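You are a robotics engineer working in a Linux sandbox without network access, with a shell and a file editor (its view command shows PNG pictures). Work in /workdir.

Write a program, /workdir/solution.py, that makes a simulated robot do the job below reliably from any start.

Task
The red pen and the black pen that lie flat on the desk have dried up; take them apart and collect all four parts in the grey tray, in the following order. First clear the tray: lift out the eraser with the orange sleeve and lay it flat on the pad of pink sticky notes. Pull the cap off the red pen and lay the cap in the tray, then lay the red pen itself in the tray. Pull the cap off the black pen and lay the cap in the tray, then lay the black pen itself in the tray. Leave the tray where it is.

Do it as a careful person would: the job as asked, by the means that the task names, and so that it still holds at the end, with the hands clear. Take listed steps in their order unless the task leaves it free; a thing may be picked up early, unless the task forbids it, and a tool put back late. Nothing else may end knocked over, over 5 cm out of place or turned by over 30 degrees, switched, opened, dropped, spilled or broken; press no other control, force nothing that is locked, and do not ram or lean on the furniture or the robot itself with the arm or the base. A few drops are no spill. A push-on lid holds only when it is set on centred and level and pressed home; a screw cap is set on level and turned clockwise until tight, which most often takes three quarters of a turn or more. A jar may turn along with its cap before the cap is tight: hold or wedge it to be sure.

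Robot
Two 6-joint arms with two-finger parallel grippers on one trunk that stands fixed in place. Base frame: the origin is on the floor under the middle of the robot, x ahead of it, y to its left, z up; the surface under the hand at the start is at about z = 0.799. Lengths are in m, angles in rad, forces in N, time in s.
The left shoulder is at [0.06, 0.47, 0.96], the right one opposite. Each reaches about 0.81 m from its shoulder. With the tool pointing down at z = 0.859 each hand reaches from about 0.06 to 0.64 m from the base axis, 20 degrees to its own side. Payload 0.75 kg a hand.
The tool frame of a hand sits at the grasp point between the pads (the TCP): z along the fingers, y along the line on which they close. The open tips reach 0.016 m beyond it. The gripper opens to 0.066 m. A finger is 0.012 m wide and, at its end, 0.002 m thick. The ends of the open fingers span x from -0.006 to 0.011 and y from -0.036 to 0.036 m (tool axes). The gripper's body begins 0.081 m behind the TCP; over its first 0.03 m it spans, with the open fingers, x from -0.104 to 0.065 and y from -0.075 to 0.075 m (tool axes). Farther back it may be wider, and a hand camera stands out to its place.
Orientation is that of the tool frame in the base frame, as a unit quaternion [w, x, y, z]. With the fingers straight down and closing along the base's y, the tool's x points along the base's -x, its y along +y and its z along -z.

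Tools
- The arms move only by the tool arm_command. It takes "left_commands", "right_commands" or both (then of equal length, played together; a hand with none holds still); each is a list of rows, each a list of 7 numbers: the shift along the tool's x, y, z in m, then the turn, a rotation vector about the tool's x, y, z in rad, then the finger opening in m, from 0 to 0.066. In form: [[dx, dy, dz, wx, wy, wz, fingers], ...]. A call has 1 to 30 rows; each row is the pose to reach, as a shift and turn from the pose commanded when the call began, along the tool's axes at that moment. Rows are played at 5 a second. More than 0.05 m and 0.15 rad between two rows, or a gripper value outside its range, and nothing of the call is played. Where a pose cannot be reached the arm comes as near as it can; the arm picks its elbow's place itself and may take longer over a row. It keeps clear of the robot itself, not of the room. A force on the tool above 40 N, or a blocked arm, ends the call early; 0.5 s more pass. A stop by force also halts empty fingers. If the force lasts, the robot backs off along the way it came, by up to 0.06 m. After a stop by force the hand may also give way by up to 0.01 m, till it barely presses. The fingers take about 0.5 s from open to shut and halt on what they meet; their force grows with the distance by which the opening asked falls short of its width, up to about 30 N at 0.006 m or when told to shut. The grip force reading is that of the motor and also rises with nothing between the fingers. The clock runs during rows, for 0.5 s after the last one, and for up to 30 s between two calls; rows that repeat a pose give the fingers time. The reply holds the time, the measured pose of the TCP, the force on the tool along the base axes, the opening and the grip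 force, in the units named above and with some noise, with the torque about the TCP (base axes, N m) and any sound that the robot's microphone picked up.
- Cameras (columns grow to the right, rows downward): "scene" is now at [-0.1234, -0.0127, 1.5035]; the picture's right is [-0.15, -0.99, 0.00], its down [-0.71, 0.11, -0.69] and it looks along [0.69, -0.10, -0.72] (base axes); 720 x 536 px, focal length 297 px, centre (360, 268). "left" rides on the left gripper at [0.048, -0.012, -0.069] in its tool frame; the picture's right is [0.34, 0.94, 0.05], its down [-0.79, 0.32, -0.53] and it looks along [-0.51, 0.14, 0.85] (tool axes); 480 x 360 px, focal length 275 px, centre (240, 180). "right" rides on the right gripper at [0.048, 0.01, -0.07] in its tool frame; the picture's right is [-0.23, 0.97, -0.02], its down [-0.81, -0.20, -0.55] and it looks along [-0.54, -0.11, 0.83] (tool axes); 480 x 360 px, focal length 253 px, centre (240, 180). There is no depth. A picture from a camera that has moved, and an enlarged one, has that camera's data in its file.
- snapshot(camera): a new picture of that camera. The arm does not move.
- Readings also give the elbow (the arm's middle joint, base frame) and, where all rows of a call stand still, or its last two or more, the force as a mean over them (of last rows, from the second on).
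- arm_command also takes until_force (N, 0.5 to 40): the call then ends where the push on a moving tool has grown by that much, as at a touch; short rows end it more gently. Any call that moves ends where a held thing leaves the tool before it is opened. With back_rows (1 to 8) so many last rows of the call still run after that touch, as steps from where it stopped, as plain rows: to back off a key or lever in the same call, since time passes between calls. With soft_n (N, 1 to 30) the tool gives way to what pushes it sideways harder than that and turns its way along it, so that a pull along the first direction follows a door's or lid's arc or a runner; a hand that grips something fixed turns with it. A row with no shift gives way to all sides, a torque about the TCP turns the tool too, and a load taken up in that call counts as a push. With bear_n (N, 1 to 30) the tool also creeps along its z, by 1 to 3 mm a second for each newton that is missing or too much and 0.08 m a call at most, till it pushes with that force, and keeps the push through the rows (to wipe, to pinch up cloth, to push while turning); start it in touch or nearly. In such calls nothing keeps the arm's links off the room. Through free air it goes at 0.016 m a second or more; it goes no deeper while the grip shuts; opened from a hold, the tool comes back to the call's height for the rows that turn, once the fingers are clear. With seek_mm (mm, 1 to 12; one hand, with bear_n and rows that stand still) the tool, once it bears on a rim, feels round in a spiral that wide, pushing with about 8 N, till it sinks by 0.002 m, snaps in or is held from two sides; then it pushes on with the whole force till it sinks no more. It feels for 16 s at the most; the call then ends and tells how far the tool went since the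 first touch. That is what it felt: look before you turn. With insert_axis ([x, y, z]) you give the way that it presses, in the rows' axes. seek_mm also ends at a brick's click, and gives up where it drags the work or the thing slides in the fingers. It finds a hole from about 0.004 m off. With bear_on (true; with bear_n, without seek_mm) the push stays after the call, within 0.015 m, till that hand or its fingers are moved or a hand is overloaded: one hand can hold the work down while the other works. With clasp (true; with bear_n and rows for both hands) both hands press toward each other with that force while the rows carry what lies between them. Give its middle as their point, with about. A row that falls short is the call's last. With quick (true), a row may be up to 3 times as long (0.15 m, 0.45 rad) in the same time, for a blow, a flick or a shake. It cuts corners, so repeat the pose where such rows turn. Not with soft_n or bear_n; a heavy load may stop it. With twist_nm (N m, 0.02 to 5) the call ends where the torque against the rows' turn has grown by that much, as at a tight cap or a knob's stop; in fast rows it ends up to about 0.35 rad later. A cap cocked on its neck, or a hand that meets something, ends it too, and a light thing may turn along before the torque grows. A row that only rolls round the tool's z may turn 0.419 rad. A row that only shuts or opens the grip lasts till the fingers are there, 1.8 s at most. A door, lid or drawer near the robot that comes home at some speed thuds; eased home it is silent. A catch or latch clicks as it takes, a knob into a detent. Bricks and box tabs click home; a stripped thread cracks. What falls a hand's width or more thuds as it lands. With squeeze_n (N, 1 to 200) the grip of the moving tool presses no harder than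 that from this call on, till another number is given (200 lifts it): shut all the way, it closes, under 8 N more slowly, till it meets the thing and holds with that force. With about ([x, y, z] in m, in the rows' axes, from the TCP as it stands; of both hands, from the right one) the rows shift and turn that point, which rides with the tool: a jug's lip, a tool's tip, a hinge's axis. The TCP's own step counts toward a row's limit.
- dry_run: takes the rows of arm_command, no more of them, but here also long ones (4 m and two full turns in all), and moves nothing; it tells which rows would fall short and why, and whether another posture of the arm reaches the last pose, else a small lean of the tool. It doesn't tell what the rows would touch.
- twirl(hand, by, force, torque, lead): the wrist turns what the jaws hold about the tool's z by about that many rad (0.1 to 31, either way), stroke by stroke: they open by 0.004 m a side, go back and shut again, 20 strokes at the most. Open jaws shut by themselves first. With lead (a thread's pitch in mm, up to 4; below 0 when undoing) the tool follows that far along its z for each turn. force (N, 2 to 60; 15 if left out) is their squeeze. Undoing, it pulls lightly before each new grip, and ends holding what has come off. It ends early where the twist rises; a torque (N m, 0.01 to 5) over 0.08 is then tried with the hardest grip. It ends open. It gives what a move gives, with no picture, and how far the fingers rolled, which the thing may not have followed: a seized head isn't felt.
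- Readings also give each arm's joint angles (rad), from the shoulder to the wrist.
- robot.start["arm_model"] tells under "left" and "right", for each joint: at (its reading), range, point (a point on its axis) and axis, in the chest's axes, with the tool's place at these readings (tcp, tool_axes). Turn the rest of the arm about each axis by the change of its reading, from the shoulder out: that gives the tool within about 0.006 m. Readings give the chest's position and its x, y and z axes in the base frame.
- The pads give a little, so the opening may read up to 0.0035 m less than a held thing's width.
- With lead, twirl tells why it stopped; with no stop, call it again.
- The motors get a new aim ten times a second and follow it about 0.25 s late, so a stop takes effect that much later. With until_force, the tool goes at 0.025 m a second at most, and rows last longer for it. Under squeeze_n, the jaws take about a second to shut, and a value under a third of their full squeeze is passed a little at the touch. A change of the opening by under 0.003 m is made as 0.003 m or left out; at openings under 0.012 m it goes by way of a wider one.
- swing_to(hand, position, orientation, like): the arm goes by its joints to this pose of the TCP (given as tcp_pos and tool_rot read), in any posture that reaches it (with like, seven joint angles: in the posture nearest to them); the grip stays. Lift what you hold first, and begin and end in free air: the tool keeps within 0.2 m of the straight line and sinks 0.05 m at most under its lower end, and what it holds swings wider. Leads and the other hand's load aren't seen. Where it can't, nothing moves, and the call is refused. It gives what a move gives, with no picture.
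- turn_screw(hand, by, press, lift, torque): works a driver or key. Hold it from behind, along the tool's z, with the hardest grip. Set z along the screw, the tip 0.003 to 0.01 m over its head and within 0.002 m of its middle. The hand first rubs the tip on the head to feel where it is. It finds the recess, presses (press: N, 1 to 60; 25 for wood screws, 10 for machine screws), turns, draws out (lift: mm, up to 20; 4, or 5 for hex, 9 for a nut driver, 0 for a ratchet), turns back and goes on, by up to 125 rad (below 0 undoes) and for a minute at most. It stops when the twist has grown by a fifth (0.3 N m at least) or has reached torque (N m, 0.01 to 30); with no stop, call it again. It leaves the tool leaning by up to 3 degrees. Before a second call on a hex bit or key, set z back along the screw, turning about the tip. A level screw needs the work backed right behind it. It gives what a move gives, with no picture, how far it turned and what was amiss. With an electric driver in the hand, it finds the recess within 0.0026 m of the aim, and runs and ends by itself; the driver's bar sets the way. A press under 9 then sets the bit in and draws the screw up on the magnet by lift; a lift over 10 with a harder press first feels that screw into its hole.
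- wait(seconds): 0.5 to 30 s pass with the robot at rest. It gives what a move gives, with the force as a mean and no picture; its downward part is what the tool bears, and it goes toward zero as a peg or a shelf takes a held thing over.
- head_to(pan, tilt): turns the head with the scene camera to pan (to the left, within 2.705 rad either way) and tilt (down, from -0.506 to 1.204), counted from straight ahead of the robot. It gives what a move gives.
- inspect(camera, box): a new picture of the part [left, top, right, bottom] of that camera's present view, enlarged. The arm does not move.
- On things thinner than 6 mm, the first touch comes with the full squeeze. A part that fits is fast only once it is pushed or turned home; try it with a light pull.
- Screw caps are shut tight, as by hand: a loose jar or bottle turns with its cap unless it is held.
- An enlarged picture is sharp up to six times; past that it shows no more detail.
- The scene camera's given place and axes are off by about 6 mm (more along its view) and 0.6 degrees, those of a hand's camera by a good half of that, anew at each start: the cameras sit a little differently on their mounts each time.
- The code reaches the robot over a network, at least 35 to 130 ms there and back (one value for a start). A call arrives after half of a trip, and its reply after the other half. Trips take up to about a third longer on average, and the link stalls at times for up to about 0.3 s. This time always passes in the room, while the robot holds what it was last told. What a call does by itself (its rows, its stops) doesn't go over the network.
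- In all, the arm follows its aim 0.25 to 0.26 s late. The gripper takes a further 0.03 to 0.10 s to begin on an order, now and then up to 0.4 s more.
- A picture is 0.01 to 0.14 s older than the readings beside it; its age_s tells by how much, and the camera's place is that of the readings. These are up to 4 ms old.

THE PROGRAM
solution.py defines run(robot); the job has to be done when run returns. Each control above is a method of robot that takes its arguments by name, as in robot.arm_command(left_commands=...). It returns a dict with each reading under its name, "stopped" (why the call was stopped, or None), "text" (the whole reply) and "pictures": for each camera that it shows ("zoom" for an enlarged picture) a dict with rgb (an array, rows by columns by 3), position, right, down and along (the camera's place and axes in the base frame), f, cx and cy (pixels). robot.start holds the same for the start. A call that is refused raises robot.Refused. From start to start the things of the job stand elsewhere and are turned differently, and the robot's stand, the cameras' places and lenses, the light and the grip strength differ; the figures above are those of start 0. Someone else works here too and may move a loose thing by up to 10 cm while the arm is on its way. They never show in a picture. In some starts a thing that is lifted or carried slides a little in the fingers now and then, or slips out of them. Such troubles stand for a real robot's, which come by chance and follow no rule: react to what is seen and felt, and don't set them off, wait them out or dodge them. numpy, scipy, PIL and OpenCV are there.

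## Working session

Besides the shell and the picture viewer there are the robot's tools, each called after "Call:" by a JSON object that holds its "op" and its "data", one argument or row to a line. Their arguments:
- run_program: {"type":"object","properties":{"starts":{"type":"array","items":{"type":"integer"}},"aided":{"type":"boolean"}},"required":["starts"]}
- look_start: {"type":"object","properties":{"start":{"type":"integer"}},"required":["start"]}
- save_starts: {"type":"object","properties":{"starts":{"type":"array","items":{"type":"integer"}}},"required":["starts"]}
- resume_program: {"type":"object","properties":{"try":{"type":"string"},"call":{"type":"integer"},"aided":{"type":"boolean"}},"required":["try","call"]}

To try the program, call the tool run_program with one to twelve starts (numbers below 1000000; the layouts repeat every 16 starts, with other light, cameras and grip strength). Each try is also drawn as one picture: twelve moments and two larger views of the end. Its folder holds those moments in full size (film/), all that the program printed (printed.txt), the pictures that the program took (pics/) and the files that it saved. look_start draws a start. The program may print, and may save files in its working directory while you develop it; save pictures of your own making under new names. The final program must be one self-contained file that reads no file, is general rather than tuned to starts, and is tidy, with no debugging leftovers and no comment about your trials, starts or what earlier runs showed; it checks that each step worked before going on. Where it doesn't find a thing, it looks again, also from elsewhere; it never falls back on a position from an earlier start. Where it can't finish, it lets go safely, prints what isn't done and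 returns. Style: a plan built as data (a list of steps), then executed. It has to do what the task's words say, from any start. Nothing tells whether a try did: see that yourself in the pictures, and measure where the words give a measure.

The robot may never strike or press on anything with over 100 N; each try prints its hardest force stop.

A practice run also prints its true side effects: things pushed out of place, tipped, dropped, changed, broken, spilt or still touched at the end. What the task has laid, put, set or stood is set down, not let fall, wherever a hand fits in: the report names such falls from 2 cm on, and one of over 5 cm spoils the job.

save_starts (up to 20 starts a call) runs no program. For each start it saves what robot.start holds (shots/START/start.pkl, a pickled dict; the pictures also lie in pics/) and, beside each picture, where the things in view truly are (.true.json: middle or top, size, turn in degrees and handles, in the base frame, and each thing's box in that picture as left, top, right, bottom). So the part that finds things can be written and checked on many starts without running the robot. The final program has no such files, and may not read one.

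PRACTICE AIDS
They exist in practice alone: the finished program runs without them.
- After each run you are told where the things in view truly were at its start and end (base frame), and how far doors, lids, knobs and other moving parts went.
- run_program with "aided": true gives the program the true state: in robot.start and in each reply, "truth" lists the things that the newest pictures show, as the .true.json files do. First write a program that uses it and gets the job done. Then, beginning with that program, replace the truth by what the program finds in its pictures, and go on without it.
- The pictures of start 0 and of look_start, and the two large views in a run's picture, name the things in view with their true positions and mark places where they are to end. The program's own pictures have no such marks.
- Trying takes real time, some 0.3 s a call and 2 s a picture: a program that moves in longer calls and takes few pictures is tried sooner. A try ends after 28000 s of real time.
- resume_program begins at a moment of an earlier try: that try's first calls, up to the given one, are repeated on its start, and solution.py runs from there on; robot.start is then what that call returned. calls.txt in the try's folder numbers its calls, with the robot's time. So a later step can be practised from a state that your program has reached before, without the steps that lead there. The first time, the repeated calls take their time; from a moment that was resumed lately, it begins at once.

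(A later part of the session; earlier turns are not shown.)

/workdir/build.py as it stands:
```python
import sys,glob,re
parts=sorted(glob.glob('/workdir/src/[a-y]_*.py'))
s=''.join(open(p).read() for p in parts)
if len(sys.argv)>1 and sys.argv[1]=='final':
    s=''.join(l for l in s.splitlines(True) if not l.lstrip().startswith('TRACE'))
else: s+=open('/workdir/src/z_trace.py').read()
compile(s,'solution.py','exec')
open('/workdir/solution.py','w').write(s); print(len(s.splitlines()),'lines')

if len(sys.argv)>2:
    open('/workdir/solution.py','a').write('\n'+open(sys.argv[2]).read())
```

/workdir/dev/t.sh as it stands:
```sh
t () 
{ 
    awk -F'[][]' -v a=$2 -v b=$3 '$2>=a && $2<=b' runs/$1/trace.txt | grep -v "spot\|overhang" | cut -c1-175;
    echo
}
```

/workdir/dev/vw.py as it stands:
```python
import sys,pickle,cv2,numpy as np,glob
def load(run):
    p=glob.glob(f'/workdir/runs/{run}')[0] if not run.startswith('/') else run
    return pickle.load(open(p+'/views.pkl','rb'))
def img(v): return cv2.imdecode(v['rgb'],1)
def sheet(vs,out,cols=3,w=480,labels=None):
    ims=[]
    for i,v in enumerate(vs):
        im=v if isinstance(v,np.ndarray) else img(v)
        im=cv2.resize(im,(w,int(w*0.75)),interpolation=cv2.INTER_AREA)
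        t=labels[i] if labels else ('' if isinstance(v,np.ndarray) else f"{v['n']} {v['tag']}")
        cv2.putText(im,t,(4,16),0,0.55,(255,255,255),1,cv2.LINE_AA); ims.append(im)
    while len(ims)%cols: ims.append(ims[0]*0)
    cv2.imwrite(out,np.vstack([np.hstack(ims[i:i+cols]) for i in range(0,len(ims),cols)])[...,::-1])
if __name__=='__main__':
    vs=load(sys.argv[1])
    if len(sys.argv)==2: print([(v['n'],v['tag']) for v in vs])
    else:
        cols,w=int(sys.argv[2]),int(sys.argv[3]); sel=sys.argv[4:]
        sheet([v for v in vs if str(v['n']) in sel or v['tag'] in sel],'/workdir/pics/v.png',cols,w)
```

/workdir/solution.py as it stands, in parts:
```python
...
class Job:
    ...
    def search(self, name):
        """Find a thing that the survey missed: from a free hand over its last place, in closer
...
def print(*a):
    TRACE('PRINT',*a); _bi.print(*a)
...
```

```bash
cd /workdir && python3 dev/ends.py 044 && python3 dev/rep.py 044
```

```text
== 044_start1014
   [323] PRINT Trying to lay the black barrel in the tray: the fingers did not close on the black barrel
   [366] PRINT Done: the eraser lies on the pad and the four parts lie in the tray.
   grip ['29.1'] pulls ['[ 8.6 21.5 -9.2] slid 0.546', '[ 8.8 24.1 -8. ] slid 0.052'] downs [0, 1, 1, 0, 0, 1, 0] align min 0.77
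== 044_start1021
  tray moved 210 [-4.  2.]
  tray moved 282 [ 3. -0.]
   [318] PRINT Done: the eraser lies on the pad and the four parts lie in the tray.
   grip ['33.0'] pulls ['[ 17.6  27.5 -10.6] slid 0.346', '[ 10.3  25.9 -10.2] slid 0.216'] downs [2, 1, 0, 0, 0, -3] align min 0.73
== 044_start1024
   [151] PRINT Trying to lay the red cap in the tray: the tray does not show where it was
   [323] PRINT Done: the eraser lies on the pad and the four parts lie in the tray.
   grip ['33.3'] pulls ['[ 11.  -30.2  -9.2] slid 0.285', '[ 8.9 22.8 -9.7] slid -0.324'] downs [2, 0, -2, 0, 0, -2] align min 0.67
== 044_start1025
   [132] NOTE arm_command stopped in row 1 (right hand): the force on the tool passed its limit at 40 N  []
  tray moved 137 [-3.  0.]
   [169] NOTE arm_command stopped in row 1 (right hand): the force on the tool passed its limit at 40 N  []
   [280] PRINT Done: the eraser lies on the pad and the four parts lie in the tray.
   grip ['28.0'] pulls ['[14.6 20.7 -9.5] slid 0.275', '[ 7.5 27.2 -6.7] slid -0.009'] downs [5, -1, 1, 0, -3] align min 0.77
== 044_start1026
   [179] PRINT Trying to lay the red barrel in the tray: the red barrel does not show where it was
   [323] PRINT Done: the eraser lies on the pad and the four parts lie in the tray.
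   grip ['25.3'] pulls ['[16.  24.6 -7.8] slid -0.13', '[11.7 23.6 -9.3] slid 0.147'] downs [5, -1, 0, 0, -1, 0] align min 0.74
== 044_start1027
   [38] NOTE arm_command stopped in row 3 (left hand): the held thing left the tool; the commanded pose is now the measured one []
   [38] PRINT Trying to lay the eraser on the pad: the eraser slipped out of the left hand
   [302] PRINT Done: the eraser lies on the pad and the four parts lie in the tray.
   grip ['25.4'] pulls ['[11.8 21.8 -9.3] slid -0.036', '[10.3 25.2 -9.8] slid 0.155'] downs [3, 0, 0, -1, 0] align min 0.61
== 044_start1028
   [313] PRINT Done: the eraser lies on the pad and the four parts lie in the tray.
   grip ['33.3'] pulls ['[ 10.5 -27.4  -9. ] slid 0.211', '[ 8.4 25.  -8.5] slid 0.714'] downs [5, 0, 0, -1, 0, 0] align min 0.79
== 044_start1029
   [29] PRINT Trying to lay the eraser on the pad: the eraser does not show where it was
   [328] PRINT Done: the eraser lies on the pad and the four parts lie in the tray.
   grip ['33.3'] pulls ['[ 15.9 -26.2  -8.6] slid 0.353', '[ 8.8 22.7 -8.3] slid -0.171'] downs [2, -1, 0, 0, -2, -1] align min 0.72
== 044_start1030
   [340] PRINT Done: the eraser lies on the pad and the four parts lie in the tray.
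   grip ['26.3'] pulls ['[ 7.9 26.9 -8.3] slid 0.517', '[ 9.9 22.3 -7.4] slid 0.499'] downs [1, 0, 1, -1, 1, -2, 0] align min 0.76
== 044_start1031
   [200] NOTE arm_command stopped in row 3 (left hand): the held thing left the tool; the commanded pose is now the measured one []
   [205] PRINT Trying to pull the cap off the black pen: the black barrel slipped out of the left hand
   [319] PRINT Done: the eraser lies on the pad and the four parts lie in the tray.
   grip ['32.5'] pulls ['[ 9.1 24.7 -6.9] slid -0.305', '[ 6.3 22.5 -7.8] slid -0.351'] downs [6, 0, 0, -1, 0] align min 0.74
== 044_start1032
  tray moved 209 [-4. -1.]
   [359] PRINT Done: the eraser lies on the pad and the four parts lie in the tray.
   grip ['29.2'] pulls ['[ 16.7 -28.   -7. ] slid 0.422', '[17.4 31.5 -8. ] slid -0.713'] downs [3, 1, -1, 0, 2, -3, 0] align min 0.74
== 044_start1033
  tray moved 165 [-4.  1.]
   [308] PRINT Done: the eraser lies on the pad and the four parts lie in the tray.
   grip ['24.3'] pulls ['[ 13.5 -26.1  -7.6] slid -0.09', '[-12.   13.2  -7. ] slid 0.116'] downs [2, 0, 0, -1, -2, 2] align min 0.69
```

View /workdir/pics/ends.png

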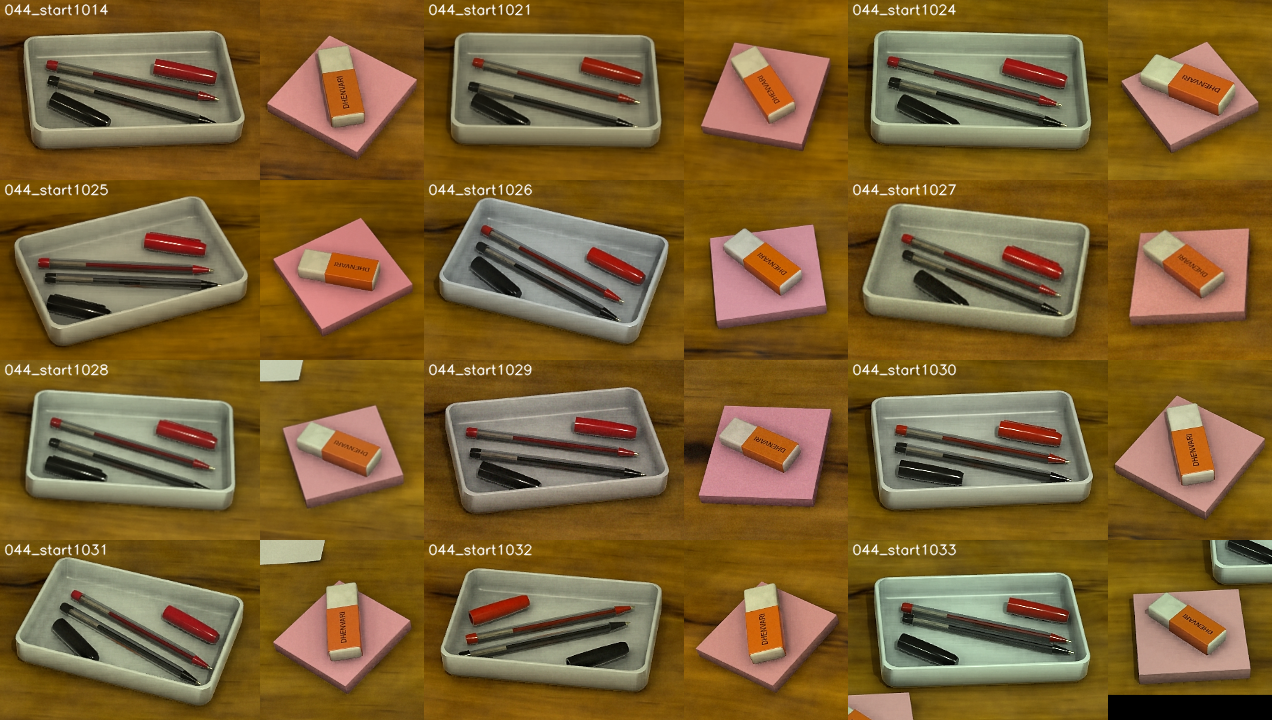

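```bash
cd /workdir && source dev/t.sh; t 044_start1014 308 332; grep "spot black barrel" runs/044_start1014/trace.txt | cut -c1-100; t 044_start1024 147 158; t 044_start1029 21 42 | grep -v move
```

```text
[309] STEP ('lay', 'black barrel', 'tray') 0 t 331.7 []
[309] ROUTE black barrel right 1.8 Hold(name='black barrel', along=0.0, skew=3.141592653589793, lean=0.4363323129985824, width=0.008080944422060678) [90.6  0.  25. ] [68.7  0.
[310]   move right [352.8 -81.1 864. ] [90.6  0.  25. ] err [ -9.   -6.7 -14.3] [ 0.   0.7 -2.1] [-9.8, -12.3, 3.2] [-10.4   8.8] 0.026
[311]   move right [352.8 -81.1 864. ] [90.6  0.  25. ] err [ 1.1  2.1 -0.1] [0.2 0.1 0.4] [-1.7, 0.3, -8.9] [ 7.4 11.6] 0.026
[312] align 0.85 [-0.4 -0.7 -0.2] [-1.9 -1.3 -1. ] 2
[312] still there? black barrel 0.833 0.576 [0. 0.]
[313]   move right [352.6 -61.1 813. ] [90.6  0.  25. ] err [-1.8 -2.1  1.1] [-0.  -0.2  0.2] [-9.4, -11.8, 4.1] [-9.9  8.6] 0.026
[314] still there? black barrel 0.322 0.586 [0.  4.5]
[315]   move right [352.6 -61.1 810.1] [90.6  0.  25. ] err [-0.4  0.9  0.4] [ 0.1  0.  -0.1] [-10.5, -12.7, 3.1] [-8.7 11.4] 0.026
[316]   move right [352.2 -60.3 806.5] [90.7  0.  24.9] err [2.3 2.2 2.6] [-0.1 -0.5  0.4] [2.9, 3.3, 6.3] [ -9.7 -13.1] 0.026
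[317]   move right [354.5 -58.  805.1] [90.6 -0.4 25.3] err [0.1 0.4 0.5] [-0.  -0.1  0.1] [3.1, 3.3, 5.7] [ -9.  -12.5] 0.026
[318]   move right [352.6 -61.1 801.6] [90.6  0.  25. ] err [0.5 1.6 0.3] [0.2 0.  0.2] [1.5, 2.9, 5.1] [ -8.5 -10.5] 0.026
[319]   move right [353.1 -59.5 797.9] [90.8  0.  25.2] err [-1.  -1.2 -0.7] [-0.2  0.4 -0.2] [2.1, 3.1, 6.1] [ -9.6 -12.2] 0.026
[320]   move right [352.  -60.8 795.2] [90.5  0.4 25.1] err [ 0.  -0.3  0.3] [-0.  -0.1  0.1] [2.1, 3.9, 8.9] [-12.9 -16.1] 0.026
[321]   move right [352.1 -61.1 793.5] [90.5  0.3 25.2] err [0.1 0.  2. ] [-0.2 -0.   0.1] [2.6, 0.0, 9.6] [-14.  -14.2] 0.026
[322] grasped Hold(name='black barrel', along=0.0, skew=3.141592653589793, lean=0.4363323129985824, width=0.008080944422060678) 0.0 22.9 -0.485 [ 1.8 -0.7  0.9]
[323] PRINT Trying to lay the black barrel in the tray: the fingers did not close on the black barrel
[324]   move right [355.1 -61.6 838. ] [90.4 -0.1 25.3] err [ 1.1  1.3 -1.7] [-0.1  0.2 -0.2] [-1.1, -2.8, -10.8] [ 9.8 15.5] 0.015
[325]   move right [356.3 -60.4 864. ] [90.3  0.  25.2] err [0.1 0.7 0.8] [0.2 0.  0.1] [-0.8, -2.5, -9.7] [ 8.4 14.1] 0.015
[326]   move right [ 280. -470.  986.] [40.1  0.   0. ] err [ 1.2  7.  12.8] [0.1 1.7 1.7] [2.1, 1.3, -10.0] [ 4.8 14.2] 0.015
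[331] STEP ('lay', 'black barrel', 'tray') 1 t 356.2 []
[331] ROUTE black barrel right 1.8 Hold(name='black barrel', along=0.0, skew=3.141592653589793, lean=0.4363323129985824, width=0.007998370860274237) [83.2  0.  25. ] [68.7  0.
[332]   move right [345.7 -13.8 864. ] [83.2  0.  25. ] err [ -4.6  -9.7 -15.8] [-0.2 -0.5 -2.5] [-10.1, -14.0, 0.8] [-8.1 11.4] 0.026

[289]    spot black barrel (array([352.4, -61.3]), -90, 1.01, 0.63)
[309]    spot black barrel (array([352.6, -61.1]), -89, 1.01, 0.65)
[330]    spot black barrel (array([345.1, -21. ]), 82, 0.98, 0.46)
[330]    spot black barrel (array([348.1,   6.1]), -97, 1.0, 0.8)
[366]    spot black barrel (array([ 600.5, -113.1]), -113, 1.06, 0.64)
[149] STEP ('lay', 'red cap', 'tray') 0 t 166.3 []
[149] ROUTE red cap right 1.0 Hold(name='red cap', along=0.0, skew=3.141592653589793, lean=0.6283185307179586, width=0.0116) [89.9  0.9 38.6] [68.9 -9.  36. ]
[150]   move right [ 637.9 -192.1  837.2] [68.9 -9.  36. ] err [-0.9 -2.  -5.9] [ 0.2  0.1 -0.1] [-21.7, -7.7, 1.8] [-8.8  9.4] 0.012
[151] align 0.75 [-0.2  0.1  0.1] [ 8.4 -8.5 -0.5] 2
[151] still there? tray 0.723 0.322 [-4.  7.]
[151] PRINT Trying to lay the red cap in the tray: the tray does not show where it was
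[152]   move right [ 645.5 -202.7  837.2] [69.2 -8.9 35.7] err [ 1.5  0.7 -1.9] [-0.   0.1 -0.4] [3.5, -0.1, -6.9] [8.4 7.4] 0.012
[153]   move right [ 410.  -400.   837.2] [90.  0. 36.] err [ 0.   4.2 17.6] [-0.2 -0.8  1.6] [14.4, 0.2, -7.5] [ 7.6 -7.8] 0.012
[158] STEP ('lay', 'red cap', 'tray') 1 t 176.9 []
[158] ROUTE red cap right 0.7 Hold(name='red cap', along=0.0, skew=3.141592653589793, lean=0.6283185307179586, width=0.0116) [89.8 -0.8 37.6] [69. -9. 36.]

[23] STEP ('lay', 'eraser', 'pad') 0 t 20.9 []
[23] ROUTE eraser right 3.8 Hold(name='eraser', along=-0.009, skew=0.0, lean=0.8203047484373349, width=0.020582134085527188) [ 7.8  0.  47. ] [57.7  6.  47. ]
[26] align 0.79 [-0.1 -0.2 -0. ] [-2.3  1.7  1.2] 2
[26] still there? eraser 0.936 1.0 [0. 0.]
[29] still there? eraser 0.238 0.924 [-4.   8.5]
[29] PRINT Trying to lay the eraser on the pad: the eraser does not show where it was
[37] STEP ('lay', 'eraser', 'pad') 1 t 42.6 []
[37] ROUTE eraser right 5.5 Hold(name='eraser', along=-0.009, skew=0.13962634015954636, lean=0.8203047484373349, width=0.020576907054393207) [17.6  6.  47. ] [65.7  0.  47. ]
[40] align 0.76 [0.  0.1 0.1] [-0.4 -0.8 -0.1] 2
[40] still there? eraser 0.921 1.0 [ 0. -1.]
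```

```bash
cd /workdir && cp -r src dev/src_v7 && python3 build.py final && cp solution.py dev/final_v7.py && awk 'length>120' solution.py; grep -n "TRACE\|open(\|truth\|pickle\|sleep" solution.py; python3 -m pyflakes solution.py 2>&1 | head; python3 - <<'E'
import ast,re
s=open('solution.py').read(); t=ast.parse(s)
names=[n.name for n in ast.walk(t) if isinstance(n,(ast.FunctionDef,ast.ClassDef))]+[x.id for n in t.body if isinstance(n,ast.Assign) for x in n.targets if isinstance(x,ast.Name)]
print('unused',[n for n in set(names) if len(re.findall(r'\b'+n+r'\b',s))<2])
print([l for l in s.split('\n') if re.search(r'(#|""").*\b(trial|start \d|run \d|earlier run|debug|TODO)',l)])
print('triple blank', '\n\n\n\n' in s, repr(s[-90:]))
E
cat dev/ends2.py
```

```text
1490 lines
python3.13: No module named pyflakes
unused ['run']
[]
triple blank False 'ng:\n        print("Done: the eraser lies on the pad and the four parts lie in the tray.")\n'
"""End pictures of final-build runs: the tray and the pad in the last survey."""
import sys,glob,json,cv2,numpy as np,importlib.util
spec=importlib.util.spec_from_file_location('sol','/workdir/dev/final_v6.py'); S=importlib.util.module_from_spec(spec); sys.modules['sol']=S; spec.loader.exec_module(S)
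def view(p):
    d=json.load(open(p[:-4]+'.json')); d['rgb']=cv2.imread(p)[...,::-1]; return S.View(d)
ims=[]
for d in sorted(sum([glob.glob('/workdir/runs/'+a+'*') for a in sys.argv[1:]],[])):
    ps=sorted(glob.glob(d+'/pics/*_zoom.png'),key=lambda p:int(p.split('/')[-1].split('_')[0]))
    vs=[]
    for p in ps[::-1]:
        vs.append(view(p))
        if vs[-1].f<900: break
    row=[]
    for name,half in (('tray',0.095),('pad',0.06)):
        t=S.find(vs[-1],name,0.8,S.in_work_area,[])
        for v in vs:
            q=np.r_[t.xy,0.81]; p=v.project(q); r=half*v.f/((q-v.position)@v.axes)[2]; im=v.rgb
            if r*0.7<p[0]<im.shape[1]-r*0.7 and r*.4<p[1]<im.shape[0]-r*.4: break
        w=int(260*half/0.095); k=w/(2*r)
        row.append(cv2.warpAffine(im,np.array([[k,0,w/2-k*p[0]],[0,k,90-k*p[1]]]),(w,180),flags=cv2.INTER_AREA))
    im=np.hstack(row); im=np.clip(im*min(2.5,200/np.percentile(im,98)),0,255).astype(np.uint8)
    cv2.putText(im,d.split('/')[-1],(4,14),0,0.45,(255,255,255),1,cv2.LINE_AA); ims.append(im)
while len(ims)%3: ims.append(ims[0]*0)
cv2.imwrite('/workdir/pics/ends.png',np.vstack([np.hstack(ims[i:i+3]) for i in range(0,len(ims),3)])[...,::-1])
```

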